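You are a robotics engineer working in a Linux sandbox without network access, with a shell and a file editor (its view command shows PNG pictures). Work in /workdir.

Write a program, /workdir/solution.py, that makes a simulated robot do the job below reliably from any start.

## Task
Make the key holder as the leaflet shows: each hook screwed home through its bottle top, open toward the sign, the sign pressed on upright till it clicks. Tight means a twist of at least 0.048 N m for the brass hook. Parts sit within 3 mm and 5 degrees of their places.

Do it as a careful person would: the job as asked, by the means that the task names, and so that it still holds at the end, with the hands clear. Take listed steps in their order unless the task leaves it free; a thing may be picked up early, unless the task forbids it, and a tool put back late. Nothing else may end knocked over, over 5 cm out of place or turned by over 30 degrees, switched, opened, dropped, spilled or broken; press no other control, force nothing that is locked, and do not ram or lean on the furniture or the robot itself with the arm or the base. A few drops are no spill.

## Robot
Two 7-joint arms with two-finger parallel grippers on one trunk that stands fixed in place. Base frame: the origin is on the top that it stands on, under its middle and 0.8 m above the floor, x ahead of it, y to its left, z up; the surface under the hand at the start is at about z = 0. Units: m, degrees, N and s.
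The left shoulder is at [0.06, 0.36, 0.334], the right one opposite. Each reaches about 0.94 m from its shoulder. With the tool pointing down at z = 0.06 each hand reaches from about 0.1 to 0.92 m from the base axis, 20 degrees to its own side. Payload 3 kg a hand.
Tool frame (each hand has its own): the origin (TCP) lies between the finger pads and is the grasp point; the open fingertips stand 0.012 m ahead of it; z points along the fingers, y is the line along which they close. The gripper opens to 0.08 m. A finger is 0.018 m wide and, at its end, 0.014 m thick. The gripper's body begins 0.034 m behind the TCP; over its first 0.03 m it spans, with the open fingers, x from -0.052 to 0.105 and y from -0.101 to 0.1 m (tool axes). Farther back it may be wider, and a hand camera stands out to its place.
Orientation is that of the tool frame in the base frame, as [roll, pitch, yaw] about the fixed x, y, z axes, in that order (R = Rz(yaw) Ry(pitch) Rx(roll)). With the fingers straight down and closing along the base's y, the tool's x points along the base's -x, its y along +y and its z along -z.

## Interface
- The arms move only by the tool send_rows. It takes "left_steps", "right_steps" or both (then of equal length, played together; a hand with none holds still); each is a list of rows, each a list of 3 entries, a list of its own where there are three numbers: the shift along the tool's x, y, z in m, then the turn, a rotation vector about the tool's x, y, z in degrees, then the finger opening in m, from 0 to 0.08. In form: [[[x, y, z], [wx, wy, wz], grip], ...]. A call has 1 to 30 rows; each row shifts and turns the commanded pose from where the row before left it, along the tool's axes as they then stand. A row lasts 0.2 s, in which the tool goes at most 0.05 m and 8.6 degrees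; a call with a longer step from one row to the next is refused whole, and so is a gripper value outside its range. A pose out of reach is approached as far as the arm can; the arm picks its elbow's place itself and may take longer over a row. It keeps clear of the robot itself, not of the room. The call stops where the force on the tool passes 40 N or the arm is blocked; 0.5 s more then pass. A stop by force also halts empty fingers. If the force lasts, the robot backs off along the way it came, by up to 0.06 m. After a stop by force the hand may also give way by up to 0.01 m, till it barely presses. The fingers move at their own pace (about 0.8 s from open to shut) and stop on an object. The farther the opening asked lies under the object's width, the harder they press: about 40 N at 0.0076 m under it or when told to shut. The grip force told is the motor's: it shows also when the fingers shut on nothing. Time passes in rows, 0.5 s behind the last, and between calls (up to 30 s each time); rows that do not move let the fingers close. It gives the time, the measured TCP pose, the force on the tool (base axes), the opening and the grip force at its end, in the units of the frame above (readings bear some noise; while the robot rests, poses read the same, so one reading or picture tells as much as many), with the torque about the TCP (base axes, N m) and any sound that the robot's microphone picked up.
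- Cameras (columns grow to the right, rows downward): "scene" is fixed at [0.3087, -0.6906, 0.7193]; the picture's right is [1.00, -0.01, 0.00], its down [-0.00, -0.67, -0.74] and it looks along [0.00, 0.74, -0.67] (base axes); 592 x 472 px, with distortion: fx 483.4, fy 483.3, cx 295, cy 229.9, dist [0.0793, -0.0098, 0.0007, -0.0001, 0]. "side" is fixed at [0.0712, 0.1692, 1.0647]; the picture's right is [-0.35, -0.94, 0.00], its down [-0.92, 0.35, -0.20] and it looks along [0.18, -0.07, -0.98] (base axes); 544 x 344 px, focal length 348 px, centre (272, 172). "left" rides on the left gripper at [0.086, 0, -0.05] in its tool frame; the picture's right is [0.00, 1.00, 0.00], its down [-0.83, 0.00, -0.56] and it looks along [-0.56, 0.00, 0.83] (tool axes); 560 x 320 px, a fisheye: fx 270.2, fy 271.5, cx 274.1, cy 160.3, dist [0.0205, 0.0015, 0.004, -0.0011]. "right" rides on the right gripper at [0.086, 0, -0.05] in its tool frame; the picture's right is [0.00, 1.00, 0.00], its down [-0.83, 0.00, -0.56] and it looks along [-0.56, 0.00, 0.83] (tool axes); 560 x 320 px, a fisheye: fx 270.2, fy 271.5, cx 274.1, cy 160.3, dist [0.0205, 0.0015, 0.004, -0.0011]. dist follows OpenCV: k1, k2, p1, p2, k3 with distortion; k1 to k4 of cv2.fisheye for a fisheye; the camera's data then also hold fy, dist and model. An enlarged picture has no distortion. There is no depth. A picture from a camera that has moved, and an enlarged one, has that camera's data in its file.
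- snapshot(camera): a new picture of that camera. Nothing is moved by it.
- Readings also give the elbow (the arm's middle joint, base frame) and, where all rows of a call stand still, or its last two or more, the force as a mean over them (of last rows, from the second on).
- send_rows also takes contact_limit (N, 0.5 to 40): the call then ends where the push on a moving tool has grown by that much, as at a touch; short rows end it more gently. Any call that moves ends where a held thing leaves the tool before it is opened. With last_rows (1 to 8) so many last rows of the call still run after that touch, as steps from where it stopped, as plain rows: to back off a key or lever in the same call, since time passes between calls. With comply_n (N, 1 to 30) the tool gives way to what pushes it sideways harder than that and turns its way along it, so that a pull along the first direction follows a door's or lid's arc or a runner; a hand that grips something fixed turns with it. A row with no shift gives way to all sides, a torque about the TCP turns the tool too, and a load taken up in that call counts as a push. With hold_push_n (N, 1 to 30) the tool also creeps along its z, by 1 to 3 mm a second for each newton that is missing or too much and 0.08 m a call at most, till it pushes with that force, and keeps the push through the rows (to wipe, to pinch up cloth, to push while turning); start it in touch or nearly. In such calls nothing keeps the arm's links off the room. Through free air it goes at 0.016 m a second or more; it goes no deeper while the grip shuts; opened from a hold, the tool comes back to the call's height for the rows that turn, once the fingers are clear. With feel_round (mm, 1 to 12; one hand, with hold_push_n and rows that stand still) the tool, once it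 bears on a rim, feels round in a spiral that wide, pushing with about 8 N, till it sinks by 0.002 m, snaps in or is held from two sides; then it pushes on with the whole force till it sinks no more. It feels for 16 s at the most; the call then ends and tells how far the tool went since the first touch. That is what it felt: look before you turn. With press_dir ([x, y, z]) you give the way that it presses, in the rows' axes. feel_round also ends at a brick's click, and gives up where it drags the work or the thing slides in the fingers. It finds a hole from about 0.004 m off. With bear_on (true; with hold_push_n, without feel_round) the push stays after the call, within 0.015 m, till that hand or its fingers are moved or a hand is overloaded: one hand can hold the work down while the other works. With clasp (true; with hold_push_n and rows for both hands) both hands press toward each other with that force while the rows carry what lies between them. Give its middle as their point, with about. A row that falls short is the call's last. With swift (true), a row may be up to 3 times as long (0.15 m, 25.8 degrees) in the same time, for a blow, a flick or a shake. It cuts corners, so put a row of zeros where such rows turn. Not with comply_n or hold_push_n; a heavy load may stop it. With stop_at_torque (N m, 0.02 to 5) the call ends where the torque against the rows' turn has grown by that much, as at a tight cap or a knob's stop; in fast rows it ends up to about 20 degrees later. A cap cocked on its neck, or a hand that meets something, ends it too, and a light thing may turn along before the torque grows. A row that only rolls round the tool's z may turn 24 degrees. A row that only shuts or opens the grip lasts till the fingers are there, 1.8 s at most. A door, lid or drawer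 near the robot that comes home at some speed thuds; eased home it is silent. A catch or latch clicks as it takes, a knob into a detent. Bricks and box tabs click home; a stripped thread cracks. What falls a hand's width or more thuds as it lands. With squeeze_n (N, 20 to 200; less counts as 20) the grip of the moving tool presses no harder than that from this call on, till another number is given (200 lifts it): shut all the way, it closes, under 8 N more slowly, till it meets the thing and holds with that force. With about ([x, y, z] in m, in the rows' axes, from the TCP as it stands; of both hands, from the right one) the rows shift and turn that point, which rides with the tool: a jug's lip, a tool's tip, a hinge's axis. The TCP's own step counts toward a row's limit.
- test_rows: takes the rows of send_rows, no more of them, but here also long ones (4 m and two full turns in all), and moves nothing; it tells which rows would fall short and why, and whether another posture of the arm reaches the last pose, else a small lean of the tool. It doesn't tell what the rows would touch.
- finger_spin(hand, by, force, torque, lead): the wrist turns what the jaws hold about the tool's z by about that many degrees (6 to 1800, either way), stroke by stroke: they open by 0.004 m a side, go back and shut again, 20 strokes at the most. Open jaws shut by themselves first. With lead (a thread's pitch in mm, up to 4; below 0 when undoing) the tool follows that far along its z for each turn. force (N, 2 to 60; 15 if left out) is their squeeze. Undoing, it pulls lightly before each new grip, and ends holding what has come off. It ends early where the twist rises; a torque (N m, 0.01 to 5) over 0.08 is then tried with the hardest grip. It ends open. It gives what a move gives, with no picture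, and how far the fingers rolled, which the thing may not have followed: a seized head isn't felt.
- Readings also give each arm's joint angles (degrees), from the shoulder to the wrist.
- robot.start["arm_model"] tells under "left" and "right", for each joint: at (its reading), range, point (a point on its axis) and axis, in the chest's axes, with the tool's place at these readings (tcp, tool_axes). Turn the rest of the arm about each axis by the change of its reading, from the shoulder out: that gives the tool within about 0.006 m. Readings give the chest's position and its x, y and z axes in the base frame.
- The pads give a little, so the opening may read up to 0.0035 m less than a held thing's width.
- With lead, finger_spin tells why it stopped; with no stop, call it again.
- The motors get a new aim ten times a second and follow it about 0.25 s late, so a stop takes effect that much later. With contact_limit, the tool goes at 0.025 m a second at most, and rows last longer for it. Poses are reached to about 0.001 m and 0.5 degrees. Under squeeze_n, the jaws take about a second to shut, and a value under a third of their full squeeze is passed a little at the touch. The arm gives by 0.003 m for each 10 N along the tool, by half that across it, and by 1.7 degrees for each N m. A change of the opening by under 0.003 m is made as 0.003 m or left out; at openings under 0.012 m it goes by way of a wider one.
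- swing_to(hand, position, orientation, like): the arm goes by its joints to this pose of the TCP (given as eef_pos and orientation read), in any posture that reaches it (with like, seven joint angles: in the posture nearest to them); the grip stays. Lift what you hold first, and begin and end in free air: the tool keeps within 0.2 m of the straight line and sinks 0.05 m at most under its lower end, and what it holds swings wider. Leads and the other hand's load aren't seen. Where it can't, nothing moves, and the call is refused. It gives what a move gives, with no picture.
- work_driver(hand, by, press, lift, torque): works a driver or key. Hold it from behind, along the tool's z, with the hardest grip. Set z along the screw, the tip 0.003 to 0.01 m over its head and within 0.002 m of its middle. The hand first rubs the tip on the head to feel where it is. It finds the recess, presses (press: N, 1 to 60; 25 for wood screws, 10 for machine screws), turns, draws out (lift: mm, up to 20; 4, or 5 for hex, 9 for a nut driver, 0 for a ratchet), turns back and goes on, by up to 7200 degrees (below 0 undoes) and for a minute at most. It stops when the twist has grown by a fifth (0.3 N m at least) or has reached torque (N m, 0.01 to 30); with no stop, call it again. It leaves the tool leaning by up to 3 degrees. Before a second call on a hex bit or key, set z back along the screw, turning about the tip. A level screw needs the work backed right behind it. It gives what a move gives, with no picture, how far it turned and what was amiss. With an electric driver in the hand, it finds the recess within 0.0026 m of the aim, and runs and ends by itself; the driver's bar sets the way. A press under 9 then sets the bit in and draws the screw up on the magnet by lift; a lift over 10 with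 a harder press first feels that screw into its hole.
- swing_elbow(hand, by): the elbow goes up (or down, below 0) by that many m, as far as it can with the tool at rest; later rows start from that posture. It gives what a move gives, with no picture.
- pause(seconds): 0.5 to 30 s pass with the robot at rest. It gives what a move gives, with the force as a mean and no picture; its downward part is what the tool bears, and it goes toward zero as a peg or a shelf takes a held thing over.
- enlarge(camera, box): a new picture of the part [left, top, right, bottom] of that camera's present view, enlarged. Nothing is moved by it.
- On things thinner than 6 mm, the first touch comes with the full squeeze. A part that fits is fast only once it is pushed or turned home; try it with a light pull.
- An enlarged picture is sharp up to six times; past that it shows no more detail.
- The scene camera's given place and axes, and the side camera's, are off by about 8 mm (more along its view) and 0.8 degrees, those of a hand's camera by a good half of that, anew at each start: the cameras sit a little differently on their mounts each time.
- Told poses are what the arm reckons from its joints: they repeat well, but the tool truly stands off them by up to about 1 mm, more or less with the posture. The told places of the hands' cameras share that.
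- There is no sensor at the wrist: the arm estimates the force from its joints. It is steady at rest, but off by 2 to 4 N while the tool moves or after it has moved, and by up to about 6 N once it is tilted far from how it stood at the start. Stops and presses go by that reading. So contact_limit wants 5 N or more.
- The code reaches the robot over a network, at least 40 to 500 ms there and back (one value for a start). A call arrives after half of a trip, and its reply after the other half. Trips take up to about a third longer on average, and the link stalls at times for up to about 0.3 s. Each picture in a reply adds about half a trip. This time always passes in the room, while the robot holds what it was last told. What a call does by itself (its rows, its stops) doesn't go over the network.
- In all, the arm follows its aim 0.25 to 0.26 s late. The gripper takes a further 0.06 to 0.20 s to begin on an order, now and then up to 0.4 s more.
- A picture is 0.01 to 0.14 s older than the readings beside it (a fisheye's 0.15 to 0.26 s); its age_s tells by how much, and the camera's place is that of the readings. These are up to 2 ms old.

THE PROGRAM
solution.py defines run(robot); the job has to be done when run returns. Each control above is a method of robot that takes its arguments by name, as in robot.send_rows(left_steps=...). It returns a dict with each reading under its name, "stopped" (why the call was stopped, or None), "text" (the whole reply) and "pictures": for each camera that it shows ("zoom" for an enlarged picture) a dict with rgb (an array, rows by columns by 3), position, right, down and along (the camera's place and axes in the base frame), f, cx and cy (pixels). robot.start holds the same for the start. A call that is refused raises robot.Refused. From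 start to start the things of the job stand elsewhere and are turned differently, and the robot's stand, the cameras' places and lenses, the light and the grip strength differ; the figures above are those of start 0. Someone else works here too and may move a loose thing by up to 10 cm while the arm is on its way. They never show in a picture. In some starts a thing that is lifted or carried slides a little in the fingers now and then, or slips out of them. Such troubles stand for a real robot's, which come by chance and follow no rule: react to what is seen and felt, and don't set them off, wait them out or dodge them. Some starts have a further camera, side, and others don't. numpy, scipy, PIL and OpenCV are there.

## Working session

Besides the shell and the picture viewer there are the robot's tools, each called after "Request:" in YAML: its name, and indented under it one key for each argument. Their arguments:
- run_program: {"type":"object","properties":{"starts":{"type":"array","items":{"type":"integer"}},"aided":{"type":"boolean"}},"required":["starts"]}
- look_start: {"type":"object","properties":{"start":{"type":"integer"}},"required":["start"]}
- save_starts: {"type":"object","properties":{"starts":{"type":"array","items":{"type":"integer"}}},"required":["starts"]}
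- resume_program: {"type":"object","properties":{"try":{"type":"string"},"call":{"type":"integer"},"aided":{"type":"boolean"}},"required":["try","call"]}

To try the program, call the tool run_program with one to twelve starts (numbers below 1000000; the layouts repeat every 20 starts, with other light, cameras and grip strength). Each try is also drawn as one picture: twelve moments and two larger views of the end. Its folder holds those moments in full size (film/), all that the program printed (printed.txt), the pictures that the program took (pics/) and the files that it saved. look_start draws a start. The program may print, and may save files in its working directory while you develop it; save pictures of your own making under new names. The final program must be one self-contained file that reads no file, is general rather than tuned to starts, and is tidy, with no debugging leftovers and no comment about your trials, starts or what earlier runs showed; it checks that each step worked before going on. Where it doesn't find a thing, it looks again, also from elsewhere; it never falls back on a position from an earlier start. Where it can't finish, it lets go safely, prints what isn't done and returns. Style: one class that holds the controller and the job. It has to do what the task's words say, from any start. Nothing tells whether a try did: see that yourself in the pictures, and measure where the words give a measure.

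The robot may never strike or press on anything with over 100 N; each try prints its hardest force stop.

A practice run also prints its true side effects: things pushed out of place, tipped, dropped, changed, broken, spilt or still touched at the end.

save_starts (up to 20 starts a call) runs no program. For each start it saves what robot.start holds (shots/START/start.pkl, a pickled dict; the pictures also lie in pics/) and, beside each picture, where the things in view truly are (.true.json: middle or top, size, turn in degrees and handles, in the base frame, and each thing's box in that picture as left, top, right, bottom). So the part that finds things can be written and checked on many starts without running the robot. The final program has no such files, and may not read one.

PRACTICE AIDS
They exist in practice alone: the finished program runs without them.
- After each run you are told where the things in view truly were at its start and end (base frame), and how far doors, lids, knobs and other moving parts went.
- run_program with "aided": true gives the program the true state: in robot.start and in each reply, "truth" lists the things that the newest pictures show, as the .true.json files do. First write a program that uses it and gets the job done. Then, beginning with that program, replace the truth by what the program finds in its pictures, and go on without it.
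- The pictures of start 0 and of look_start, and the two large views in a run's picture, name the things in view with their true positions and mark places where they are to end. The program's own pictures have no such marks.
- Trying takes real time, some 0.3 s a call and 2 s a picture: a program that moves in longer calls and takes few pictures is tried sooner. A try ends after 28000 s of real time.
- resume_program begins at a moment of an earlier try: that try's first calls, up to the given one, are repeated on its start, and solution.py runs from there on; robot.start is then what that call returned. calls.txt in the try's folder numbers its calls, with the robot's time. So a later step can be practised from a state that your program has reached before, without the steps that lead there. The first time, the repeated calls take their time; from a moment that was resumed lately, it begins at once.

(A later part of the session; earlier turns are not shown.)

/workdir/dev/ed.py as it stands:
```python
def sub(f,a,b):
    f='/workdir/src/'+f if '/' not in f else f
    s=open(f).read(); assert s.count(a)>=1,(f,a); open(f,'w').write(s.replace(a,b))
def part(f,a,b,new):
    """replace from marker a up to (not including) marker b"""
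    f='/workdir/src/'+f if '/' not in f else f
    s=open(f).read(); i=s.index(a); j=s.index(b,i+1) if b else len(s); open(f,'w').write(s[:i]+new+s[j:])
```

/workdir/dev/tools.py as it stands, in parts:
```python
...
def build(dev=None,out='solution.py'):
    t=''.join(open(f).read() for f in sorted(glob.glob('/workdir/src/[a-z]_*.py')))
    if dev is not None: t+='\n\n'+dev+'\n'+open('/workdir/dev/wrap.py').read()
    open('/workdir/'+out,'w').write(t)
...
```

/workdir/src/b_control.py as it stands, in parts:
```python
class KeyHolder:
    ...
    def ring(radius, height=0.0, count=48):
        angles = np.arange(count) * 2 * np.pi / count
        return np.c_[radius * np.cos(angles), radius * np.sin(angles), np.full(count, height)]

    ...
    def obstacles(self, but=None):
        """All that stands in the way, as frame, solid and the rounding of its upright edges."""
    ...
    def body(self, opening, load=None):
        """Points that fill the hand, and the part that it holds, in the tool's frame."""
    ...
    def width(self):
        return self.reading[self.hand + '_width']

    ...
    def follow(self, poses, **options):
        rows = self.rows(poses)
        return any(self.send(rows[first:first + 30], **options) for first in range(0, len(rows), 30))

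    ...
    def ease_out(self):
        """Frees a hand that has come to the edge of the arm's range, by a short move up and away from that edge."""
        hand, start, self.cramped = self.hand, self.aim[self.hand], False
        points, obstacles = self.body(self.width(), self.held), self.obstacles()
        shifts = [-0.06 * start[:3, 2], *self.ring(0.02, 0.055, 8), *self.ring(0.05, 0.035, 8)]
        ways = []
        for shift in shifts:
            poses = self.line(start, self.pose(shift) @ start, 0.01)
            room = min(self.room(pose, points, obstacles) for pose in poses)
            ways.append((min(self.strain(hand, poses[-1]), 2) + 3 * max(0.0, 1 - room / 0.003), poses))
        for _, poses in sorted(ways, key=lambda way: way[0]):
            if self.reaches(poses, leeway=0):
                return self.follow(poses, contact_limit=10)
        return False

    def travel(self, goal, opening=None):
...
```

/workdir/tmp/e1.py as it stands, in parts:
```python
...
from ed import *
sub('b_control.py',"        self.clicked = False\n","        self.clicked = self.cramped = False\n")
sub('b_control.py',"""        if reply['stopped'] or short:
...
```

```bash
cd /workdir && cat runs/046_start119/log.txt | cut -c1-260 | head -50; cat src/f_hook.py
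```

```text
[199] == <lambda> call 128
[199] == -> True
[199] == seat_top green call 128
[201]  #2 top green  NONE truth [0.192, 0.482, 0.006] share -1.00 
[205]   noticed green [188.1 481.9   5.1] tilt 0.0 err [-3.9 -0.1 -0.9] ttilt 0
[205]   refused 0 of 0 [] FAILED
[208]  #5 top green  [191.3 482.7   6.5] tilt 0.3 err [-0.7  0.7  0.5] ttilt 0 share 1.00 
[208]   refused 0 of 0 [] FAILED
[208]   refused 0 of 0 [] FAILED
[208]  slide free green
[230]     l 11 C at [190.5 481.2  27.1] off [ 0.5 -0.2  4.2] F [-0.7, 0.8, 1.9] w 0.0 Tz 0.2 hd -135.0 STOP 10 (left
[233]     l 13 {'hold_push_n': 6, 'press_dir': [-0.49999999999999994, -1.2246467991473532e-16, 0.8660254037844387], 'contact_limit': 15} at [224.7 446.1  27. ] off [-1.2  0.3 -0.1] F [-3.4, 1.3, 8.0] w 0.0 Tz -0.01 hd -134.9 
[233]   MOVED green [0.192 0.483 0.006] [0.226 0.448 0.006] 0
[238]  #7 top green  [226.4 447.9   5.6] tilt 0.7 err [ 0.4 -0.1 -0.4] ttilt 0 share 0.96 
[241]  #9 top green  [226.3 448.1   6.2] tilt 0.8 err [0.3 0.1 0.2] ttilt 0 share 1.00 
[248]     l 7 C at [226.5 448.4  17.5] off [ 0.3  0.2 -0. ] F [-0.2, 0.9, -0.2] w 0.0381 Tz 0.37 hd 165.0 
[250]  picked green left tilt 30 lean 31 heading 165 w 0.0291
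[250]  put down
[259]     l 10 C at [345.6 310.2  26.1] off [ 0.1 -0.2  5. ] F [-1.2, -0.5, 1.5] w 0.0291 Tz 0.09 hd 150.0 STOP 10 (left
[262] == -> False
[262] == seat_top green call 166
[274]  #11 top green  [344.6 311.1  14. ] tilt 0.3 err [-0.4  1.1 -1. ] ttilt 0 share 0.99 
[282]     r 7 C at [344.4 311.6  25.6] off [-0.2  0.5  0.3] F [-0.4, -0.3, 1.2] w 0.0381 Tz 0.17 hd -75.0 
[284]  picked green right tilt 0 lean 1 heading -75 w 0.0291
[287]  #12 top green held [271.8 -14.6  65.7] tilt 0.8 err [-0.2  1.4 -1.3] ttilt 1 share 1.00 slid [-0.5 -0.1 -0.2]
[287]   seat [-0.2 -0.5  0.2] share 0.83
[291]     r 9 C at [273.  -14.5  39.4] off [-0.2  0.2  0.7] F [0.7, 1.0, 0.1] w 0.0291 Tz 0.03 hd -90.0 
[294]  #15 top green  [272.7 -15.8  28.3] tilt 0.1 err [-0.3  0.2 -0.7] ttilt 0 share 0.98 
[294] == -> True
[294] == seat_top blue call 188
[305]  #17 top blue  [356.  418.3  10.7] tilt 25.8 err [-1.   0.3 -1.3] ttilt 26 share 0.96 
[314]     l 7 C at [356.4 422.4  20.6] off [ 0.4 -0.8 -0.3] F [-0.1, -0.5, 0.3] w 0.0384 Tz -0.09 hd -90.0 
[316]  picked blue left tilt 30 lean 4 heading -90 w 0.0291
[321]  #18 top blue held [275.3 -90.3  66.6] tilt 0.4 err [ 0.3 -0.3 -1.4] ttilt 0 share 0.92 slid [ 0.1  0.6 -0.3]
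[321]   seat [ 0.  -0.7  0.5] share 0.99
[326]     l 9 C at [272.  -91.2  40. ] off [-0.  -0.6  1.5] F [-0.8, -0.2, 1.9] w 0.0291 Tz 0.22 hd 165.7 STOP 9 (left
[329]  #21 top blue  [272.8 -90.5  28.7] tilt 0.1 err [-0.2 -0.5 -0.3] ttilt 0 share 1.00 
[329] == -> True
[329] == mount_sign sign call 211
[337]  #23 sign  [ 252.1 -192.5   14.9] tilt 0.6 yaw 149.1 err [-0.9 -0.5 -1.1] ttilt 0 tyaw 149.0 share 0.94
[343]     l 7 C at [ 220.5 -172.7   26.2] off [0.6 0.4 0.4] F [0.0, 0.2, 2.3] w 0.0386 Tz 0.21 hd -31.1 
[344]    shut w 0.0294
[345]  picked sign left tilt 1 lean 0 heading -31 w 0.0294
[349]  #24 sign held [282.2  59.5  83.3] tilt 0.8 yaw -90.5 err [ 0.2 -1.5 -1.7] ttilt 1 tyaw -90.0 share 0.95
[349]  #25 pegs (([ 0.1, -1.6,  0.3]), (-90.08))
[357]     l 12 C at [327.5  21.3  45.1] off [ 0.3 -0.3  1.4] F [-0.8, 0.5, 2.6] w 0.0294 Tz 0.19 hd 89.7 STOP 12 (left
[359]  #27 sign  [327.7  58.5  34.3] tilt 0.4 yaw -90.1 err [-0.3 -0.5 -0.7] ttilt 0 tyaw -90.0 share 0.95
[364]    shut w 0.0
[368]     l 7 C at [326.9  60.   53.9] off [-0.3 -0.1  4.8] F [-0.4, 0.2, 0.9] w 0.0 Tz 0.12 hd -179.7 heard: snap STOP 7 (left
[370] == -> True
    # ---- The hooks ----

    def rack_place(self, colour):
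        """The frame of a hook in the rack: at the top of its loop, with x the way that it is open."""
        return self.plaque @ self.pose((RACK_X, (2 - list(TOPS).index(colour)) * SEAT_PITCH, HOOK_RACKED))

    def hook_place(self, colour):
        """The frame of a hook that stands in its pilot hole, not yet turned."""
        return self.raised(self.seat(colour), HOOK_SET - SEAT_FLOOR)

    def hook_grip(self, hook, turn):
        """The tool's pose with the fingers either side of the top of a hook's loop."""
        return hook @ self.downward((0, 0, -0.002), turn)

    def turning_hands(self, colour):
        """For each hand that can turn a hook in a top: the cost, the hand and the turn at which its strokes begin."""
        place = self.hook_place(colour)
        ways = []
        for hand in SIDE:
            for turn in (0, 180):
                stroke = [self.hook_grip(place, turn - angle) for angle in range(-PAST_HOME, 200, 23)]
                ways.append((max(self.strain(hand, tool) for tool in stroke), hand, turn))
        return ways

    def measure_hook(self, name, grip):
        """Looks at an upright hook from over a grip, turned aside so that its opening shows. Tells if it is there."""
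        guess, fine, coarse = self.parts[name], np.arange(-4.8, 4.9, 0.8), np.arange(-3, 3.1)
        as_guessed = self.combinations(fine, fine, 0, 0, 0, np.add.outer((0, 180), range(-9, 10, 3)).ravel())
        any_way = self.combinations(coarse, coarse, (-2, 0, 2), 0, 0, range(0, 360, 4))
        for aside, moves in ((40, as_guessed), (65, any_way), (20, any_way)):
            self.travel(self.raised(grip, 0.035) @ self.pose(turn=aside * UP), 0.04)
            picture = self.photo(self.carry(guess, self.filled((-0.03, 0.03, -0.02, 0.02, -0.085, 0.005), 1)))
            pose = self.fit_hook(picture, guess, moves, (3, 3, 0.7, 1, 1, 180), sunk=True)
            if pose is not None:
                self.parts[name] = self.pose(pose[:3, 3], self.heading_of(pose) * UP)
                return True
        return False

    def come_to_hook(self, name, started):
        """Brings a hand that can turn it over a standing hook. Returns its grip's turn; None if no hook shows."""
        colour = name.split()[0]
        place, on = (self.hook_place(colour), 100) if started else (self.parts[name], 0)
        grips = [(cost, hand, self.hook_grip(place, turn - on), turn)
                 for cost, hand, turn in self.turning_hands(colour)]
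        way = self.first_in_reach([(cost + self.strain(hand, grip), hand, [self.raised(grip, 0.035), grip], turn)
                                   for cost, hand, grip, turn in grips])
        if way is None:
            raise RuntimeError(f'no hand can get at the {name}')
        return way[3] if self.measure_hook(name, way[2][1]) else None

    def take_hook(self, name, grip):
        """Goes from just before a grip on a hook into it and shuts the fingers."""
        self.opening[self.hand] = HOOK_GAP
        self.settle_at(self.backed(grip, 0.018))
        if self.feel_to(grip, 0.004, enough=0.0015) > 0.003:
            self.move(self.backed(grip, 0.035), 0.02)
            raise RuntimeError(f'the fingers met something at the {name}')
        self.grip_hook(name, 40)
        self.held = (name, self.between(self.measured(self.hand), self.parts[name]), self.width())

    def grip_hook(self, name, squeeze):
        self.set_opening(0.0, squeeze_n=squeeze)
        if not 0.0012 < self.width() < 0.006:
            self.set_opening(0.04)
            self.move(self.backed(self.aim[self.hand], 0.035), 0.02)
            raise RuntimeError(f'the fingers missed the {name}')

    def measure_held_hook(self, also):
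        """Finds how the hook lies in the fingers, in a picture that also shows some other points. Returns that."""
        name, in_hand, width = self.held
        guess = self.aim[self.hand] @ in_hand
        around = self.filled((-0.03, 0.03, -0.01, 0.01, -0.105, 0.0), 1)
        picture = self.photo(np.vstack([self.carry(guess, around), also]))
        moves = self.combinations(0, 0, range(-9, 4, 3), np.arange(-5, 5.1, 0.5), np.arange(-18, 18.1, 0.6), 0)
        hook = self.fit_hook(picture, picture['tool'] @ in_hand, moves, (2, 0.7, 2, 2, 6, 1.5))
        if hook is None:
            raise RuntimeError(f"the {name} doesn't show in the fingers")
        in_hand = self.between(picture['tool'], hook)
        flat = self.pose(turn=np.degrees(np.arctan(in_hand[1, 0] / in_hand[0, 0])) * UP)
        self.held = (name, in_hand @ flat, width)
        return picture

    def top_hole(self, picture, colour):
        top = self.fit_top(picture, colour, self.seat(colour), 0.007, 0, (3, 3, 0.3, 1, 1, 0.01), sunk=True)
        if top is None:
            self.done.discard(colour)
            raise RuntimeError(f"the {colour} top doesn't show in its seat")
        return self.carry(top, TOP_HEIGHT * UP)

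    def rack_hole(self, picture, colour):
        mouth = self.carry(self.rack_place(colour), (RACK[5] - HOOK_RACKED) * UP)
        hole = self.find_hole(picture, mouth, PILOT_RADIUS, 0.005, WOOD)
        if hole is None:
            raise RuntimeError("the rack's hole doesn't show")
        return self.at_height(picture, hole, mouth[2])

    def stand_hook(self, place, find_mouth):
        """Looks at the held hook beside the hole under a place, and lowers it in upright. Returns where it stands."""
        name, place = self.held[0], place.copy()
        aside = self.plaque @ (0, -0.033 * np.sign(self.between(self.plaque, place)[1, 3] or 1), 0.032, 0)
        for nudge in NUDGES:
            self.travel(self.pose(aside[:3]) @ place @ np.linalg.inv(self.held[1]))
            picture = self.measure_held_hook(self.carry(place, self.ring(0.022, -0.078, 8)))
            place[:2, 3] = find_mouth(picture, name.split()[0])[:2]
            goal = place @ self.pose(nudge) @ np.linalg.inv(self.held[1])
            self.parts[name] = place
            self.move(self.raised(goal, 0.032), 0.02)
            self.settle_at(self.raised(goal, 0.024))
            if 0 < self.feel_to(self.raised(goal, -0.005), 0.002, enough=0.007) < 0.008:
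                return place
            self.move(self.raised(goal, 0.032), 0.005, rest=1)
        raise RuntimeError(f"the {name} doesn't go into its hole")

    def rack_hook(self):
        """Stands the held hook in the rack again, open either way."""
        name, in_hand, _ = self.held
        places = [self.rack_place(name.split()[0]) @ self.pose(turn=turn * UP) for turn in (0, 180)]
        tools = [self.raised(place, 0.032) @ np.linalg.inv(in_hand) for place in places]
        way = self.first_in_reach([(self.strain(self.hand, tool), self.hand, [tool], place)
                                   for tool, place in zip(tools, places)])
        if way is None:
            raise RuntimeError(f"the hand can't bring the {name} to the rack")
        self.let_go(self.stand_hook(way[3], self.rack_hole))

    def start_hook(self, colour):
        """Sets the held hook through its top into the pilot hole, open toward the sign, and starts its thread."""
        name, place = self.held[0], self.stand_hook(self.hook_place(colour), self.top_hole)
        tool = self.aim[self.hand]
        self.follow([place @ self.pose(turn=-angle * UP) @ self.between(place, tool)
                     for angle in np.linspace(0, 180 + PAST_HOME, 24)[1:]])
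        self.held = None
        self.parts[name] = place @ self.pose(turn=-(180 + PAST_HOME) * UP)

    def roll(self, angle):
        """Rows that roll the tool about its own axis."""
        count = int(abs(angle) // 23) + 1
        return [[[0, 0, 0], [0, 0, angle / count], self.opening[self.hand]]] * count

    def twist(self, angle):
        """Turns the gripped hook on by an angle. Tells whether it came to its stop, which forces the fingers apart.

        The torque that the arm reckons can mimic that stop, so a few degrees more are tried after each.
        """
        loose, end = self.width(), self.heading_of(self.aim[self.hand]) - angle

        def left():
            return self.wrapped(self.heading_of(self.aim[self.hand]) - end, 90)

        while left() > 1:
            if self.send(self.roll(left()), stop_at_torque=0.3):
                self.send(self.roll(min(left(), 5)))
            if self.width() > loose + 0.7 * MM:
                return True
        return False

    def screw_home(self, name, turn):
        """Turns a started hook by half turns till it stops. Tells whether it stopped."""
        home = self.pose(self.parts[name][:3, 3], self.heading_of(self.plaque) * UP)
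        end = self.hook_grip(self.raised(home, -MM), turn - 180 - PAST_HOME)
        angle = (self.heading_of(self.between(home, self.parts[name])) + PAST_HOME - 2) % 180 + 2
        self.set_opening(CLEAR_OF_LOOP)
        self.settle_at(end)
        for _ in range(HALF_TURNS + 2):
            self.opening[self.hand] = CLEAR_OF_LOOP
            still = [[0, 0, 0], [0, 0, 0]]
            self.send([still + [CLEAR_OF_LOOP]] + self.rows([end]) + self.roll(-angle) + [still + [0.016]] * 2)
            self.grip_hook(name, 20)
            if self.twist(angle):
                self.parts[name] = self.raised(home, HOOK_HOME - home[2, 3] + self.plaque[2, 3])
                return True
            angle = 180
        return False

    def fix_hook(self, name):
        """One go at screwing a hook home through its top. Tells whether it is tight and seen to face the sign."""
        colour = name.split()[0]
        started = self.near_seat(colour, self.parts[name])
        turn = self.come_to_hook(name, started) if self.tilt_of(self.parts[name]) < 1 else None
        if turn is None:
            self.retrieve_hook(name)
            return False
        if not started:
            grip = self.hook_grip(self.parts[name], turn)
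            self.take_hook(name, grip)
            self.move(self.raised(grip, 0.04), 0.005)
            self.start_hook(colour)
        tight = self.screw_home(name, turn)
        self.set_opening(0.04)
        self.move(self.raised(self.aim[self.hand], 0.035), 0.02)
        seen = self.measure_hook(name, self.hook_grip(self.hook_place(colour), turn - 100))
        return seen and tight and abs(self.heading_of(self.between(self.plaque, self.parts[name]))) < 4

    # ---- A hook that has fallen ----

    def trace_closely(self, name, guess, hands, enough):
        """Looks from two sides at a hook that may lie in any pose near a guess. Tells whether enough of it shows."""
        middle, views, pictures = self.carry(guess, HOOK_TIP / 2), [], []
        obstacles, others, points = self.obstacles(), self.obstacles(but=name), self.body(0.08)
        for hand in hands:
            for distance, heading, lean in self.combinations((0.22, 0.28), range(0, 360, 30), range(-25, 56, 16)):
                tool = self.viewpoint(hand, middle, distance, heading, lean)
                eye = tool @ self.mount[hand]
                if self.room(tool, points, obstacles) > 0.016:
                    hidden = self.room(eye, np.outer(np.arange(0, distance - 0.03, 0.01), UP), others) < 0.01
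                    cost = self.strain(hand, tool) + hidden + 4 * distance - abs(eye[:3, 2] @ guess[:3, 1])
                    views.append((cost, hand, tool, eye[:3, 2]))
        for _ in range(2):
            earlier = pictures[0]['eye'][:3, 2] if pictures else np.zeros(3)
            way = self.first_in_reach([(cost + self.effort(hand, tool) + 12 * max(0.0, along @ earlier - 0.72), hand,
                                        [tool]) for cost, hand, tool, along in views])
            if way is None:
                return False
            self.travel(way[2][0], 0.08)
            pictures.append(self.photo(self.carry(guess, self.filled((-0.04, 0.04, -0.02, 0.02, -0.11, 0.02), 1))))
        pose, score = self.trace_hook(name, pictures, guess[None], 10)
        if score > enough:
            self.parts[name] = pose
        return score > enough

    def loop_grasps(self, name):
        obstacles, points = self.obstacles(but=name), self.body(HOOK_GAP)
        return [way for turn in (0, 180)
                for way in self.approaches(self.hook_grip(self.parts[name], turn), points, obstacles)]

    @staticmethod
    def loop_stands_out(in_hand):
        """Whether the other hand can get at the top of the loop of a hook that is held so."""
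        return abs(in_hand[0, 3]) > 0.052 and -0.015 < in_hand[2, 3] < 0.055

    def pinches(self, name):
        """The ways to pinch a lying hook from above, best by its thread, each with the pose that this turns it to."""
        hook, ways = self.parts[name], []
        obstacles, points = self.obstacles(but=name), self.body(HOOK_GAP)
        stretches = [(HOOK_TIP, HOOK_TIP + 0.014 * UP, 0), (WIRE[-1], WIRE[-2], 1)]
        for first, last, bother in stretches + [(first, last, 2) for first, last in zip(WIRE[:9], WIRE[1:])]:
            along, askew = hook[:3, :3] @ (first - last), (0, -20, 20) if bother < 2 else (0,)
            heading = np.degrees(np.arctan2(along[1], along[0]))
            for end, skew, lean, roll in self.combinations((0, 180), askew, LEANS, askew):
                pinch = self.downward(self.carry(hook, (first + last) / 2), heading + end + skew, lean)
                pinch = pinch @ self.pose(turn=(roll, 0, 0))
                lying, wire = self.between(pinch, hook), along @ pinch[:3, :3] / np.linalg.norm(along)
                if self.carry(lying, WIRE)[:, 2].min() < -0.045:
                    continue
                square = pinch @ self.pose(turn=self.swing(wire * (1, 0, 1), wire)) @ lying
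                awkward = bother + abs(lean) / 45 + (abs(skew) + abs(roll)) / 20 + end / 120
                for depth in (8, 6, 4.5, 3, 1.5, 0.3, -1):
                    tool = self.backed(pinch, FINGERTIP + 0.009 * abs(wire[2] / wire[0]) - depth * MM)
                    doubt = 2 * max(0.0, 4.5 - depth) + 4 * (not self.loop_stands_out(self.between(tool, square)))
                    found = [(cost + awkward + doubt, hand, [poses[0], self.backed(tool, -2 * MM)], square)
                             for cost, hand, poses in self.approaches(tool, points, obstacles)]
                    if found:
                        ways += found
                        break
        return ways

    def retrieve_hook(self, name):
        """Finds a hook that isn't where it stood and picks it up, by the top of its loop if that stands up."""
        for picture in self.overviews():
            guess, score = self.trace_hook(name, [picture], self.lying_hooks(name, picture), 5)
            if score > 0.55 and self.trace_closely(name, guess, SIDE, 0.68):
                break
        else:
            raise RuntimeError(f'the {name} is nowhere in sight')
        hook = self.parts[name]
        if self.tilt_of(hook) < 5:
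            self.parts[name] = self.pose(hook[:3, 3], self.heading_of(hook) * UP)
            return
        way = self.first_in_reach([(*way, hook) for way in self.loop_grasps(name)] + self.pinches(name))
        if way is None:
            raise RuntimeError(f'no hand can get at the {name}')
        _, _, (above, *_, grip), self.parts[name] = way
        self.travel(above, HOOK_GAP)
        self.take_hook(name, grip)
        self.move(above, 0.008)

    def hand_over(self):
        """Holds out a hook by its shank, has the other hand take it by the loop, and lets go."""
        name, in_hand, _ = self.held
        giver, taker, ways = self.hand, OTHER[self.hand], []
        obstacles, points = self.obstacles(), self.body(HOOK_GAP)
        for aside, tilt, roll in self.combinations(range(-40, 41, 20), (30, 45, 60), range(0, 360, 15)):
            hook = (self.pose(HANDING_OVER, (90 * SIDE[taker] + aside) * UP) @ self.pose(turn=(0, tilt, 0))
                    @ self.pose(turn=roll * UP))
            tool = hook @ np.linalg.inv(in_hand)
            if tool[2, 2] < -0.3 and tool[1, 2] * SIDE[taker] > 0.2 and self.room(tool, points, obstacles) > 0.016:
                taking = min(self.strain(taker, self.hook_grip(hook, turn)) for turn in (0, 180))
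                cost = self.strain(giver, tool) + taking + (abs(aside) + abs(tilt - 45) + self.tilt_of(tool) / 2) / 60
                ways.append((cost, giver, [tool]))
        way = self.first_in_reach(ways)
        if way is None:
            raise RuntimeError(f"the hand can't hold out the {name}")
        self.travel(way[2][0])
        self.parts[name] = self.aim[giver] @ in_hand
        self.switch_to(taker)
        if not self.trace_closely(name, self.parts[name], [taker], 0.5):
            raise RuntimeError(f"the {name} doesn't show in the other hand")
        way = self.first_in_reach([way for way in self.loop_grasps(name) if way[1] == taker])
        if way is None:
            raise RuntimeError(f"the other hand can't take the {name}")
        self.travel(way[2][0], HOOK_GAP)
        self.take_hook(name, way[2][2])
        self.switch_to(giver)
        self.let_go(self.parts[name])
```

```bash
cd /workdir && cat > tmp/e2.py <<'EOF'
import sys; sys.path.insert(0,'/workdir/dev')
from ed import *
sub('b_control.py',"""                return self.follow(poses, contact_limit=10)
        return False
""","""                self.follow(poses, contact_limit=10)
                break
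""")
sub('b_control.py',"""        points, obstacles = self.body(self.width(), self.held), self.obstacles()
        shifts = [-0.06 * start[:3, 2], *self.ring(0.02, 0.055, 8), *self.ring(0.05, 0.035, 8)]
        ways = []
        for shift in shifts:
""","""        points, obstacles, ways = self.body(self.width(), self.held), self.obstacles(), []
        for shift in (-0.06 * start[:3, 2], *self.ring(0.02, 0.055, 8), *self.ring(0.05, 0.035, 8)):
""")
EOF
python3 tmp/e2.py && python3 dev/tools.py && awk 'length>120' solution.py | wc -l && python3 -m pyflakes solution.py 2>&1 | head; python3 -c "import ast;ast.parse(open('solution.py').read())"; wc -l solution.py; cp solution.py tmp/solution_047_clean.py; grep -n "def ease_out" -A16 solution.py
```

```text
0
python3.13: No module named pyflakes
1761 solution.py
364:    def ease_out(self):
365-        """Frees a hand that has come to the edge of the arm's range, by a short move up and away from that edge."""
366-        hand, start, self.cramped = self.hand, self.aim[self.hand], False
367-        points, obstacles, ways = self.body(self.width(), self.held), self.obstacles(), []
368-        for shift in (-0.06 * start[:3, 2], *self.ring(0.02, 0.055, 8), *self.ring(0.05, 0.035, 8)):
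369-            poses = self.line(start, self.pose(shift) @ start, 0.01)
370-            room = min(self.room(pose, points, obstacles) for pose in poses)
371-            ways.append((min(self.strain(hand, poses[-1]), 2) + 3 * max(0.0, 1 - room / 0.003), poses))
372-        for _, poses in sorted(ways, key=lambda way: way[0]):
373-            if self.reaches(poses, leeway=0):
374-                self.follow(poses, contact_limit=10)
375-                break
376-
377-    def travel(self, goal, opening=None):
378-        if opening is not None:
379-            self.opening[self.hand] = opening
380-        self.follow(self.route(goal) + [goal] * 2)
```

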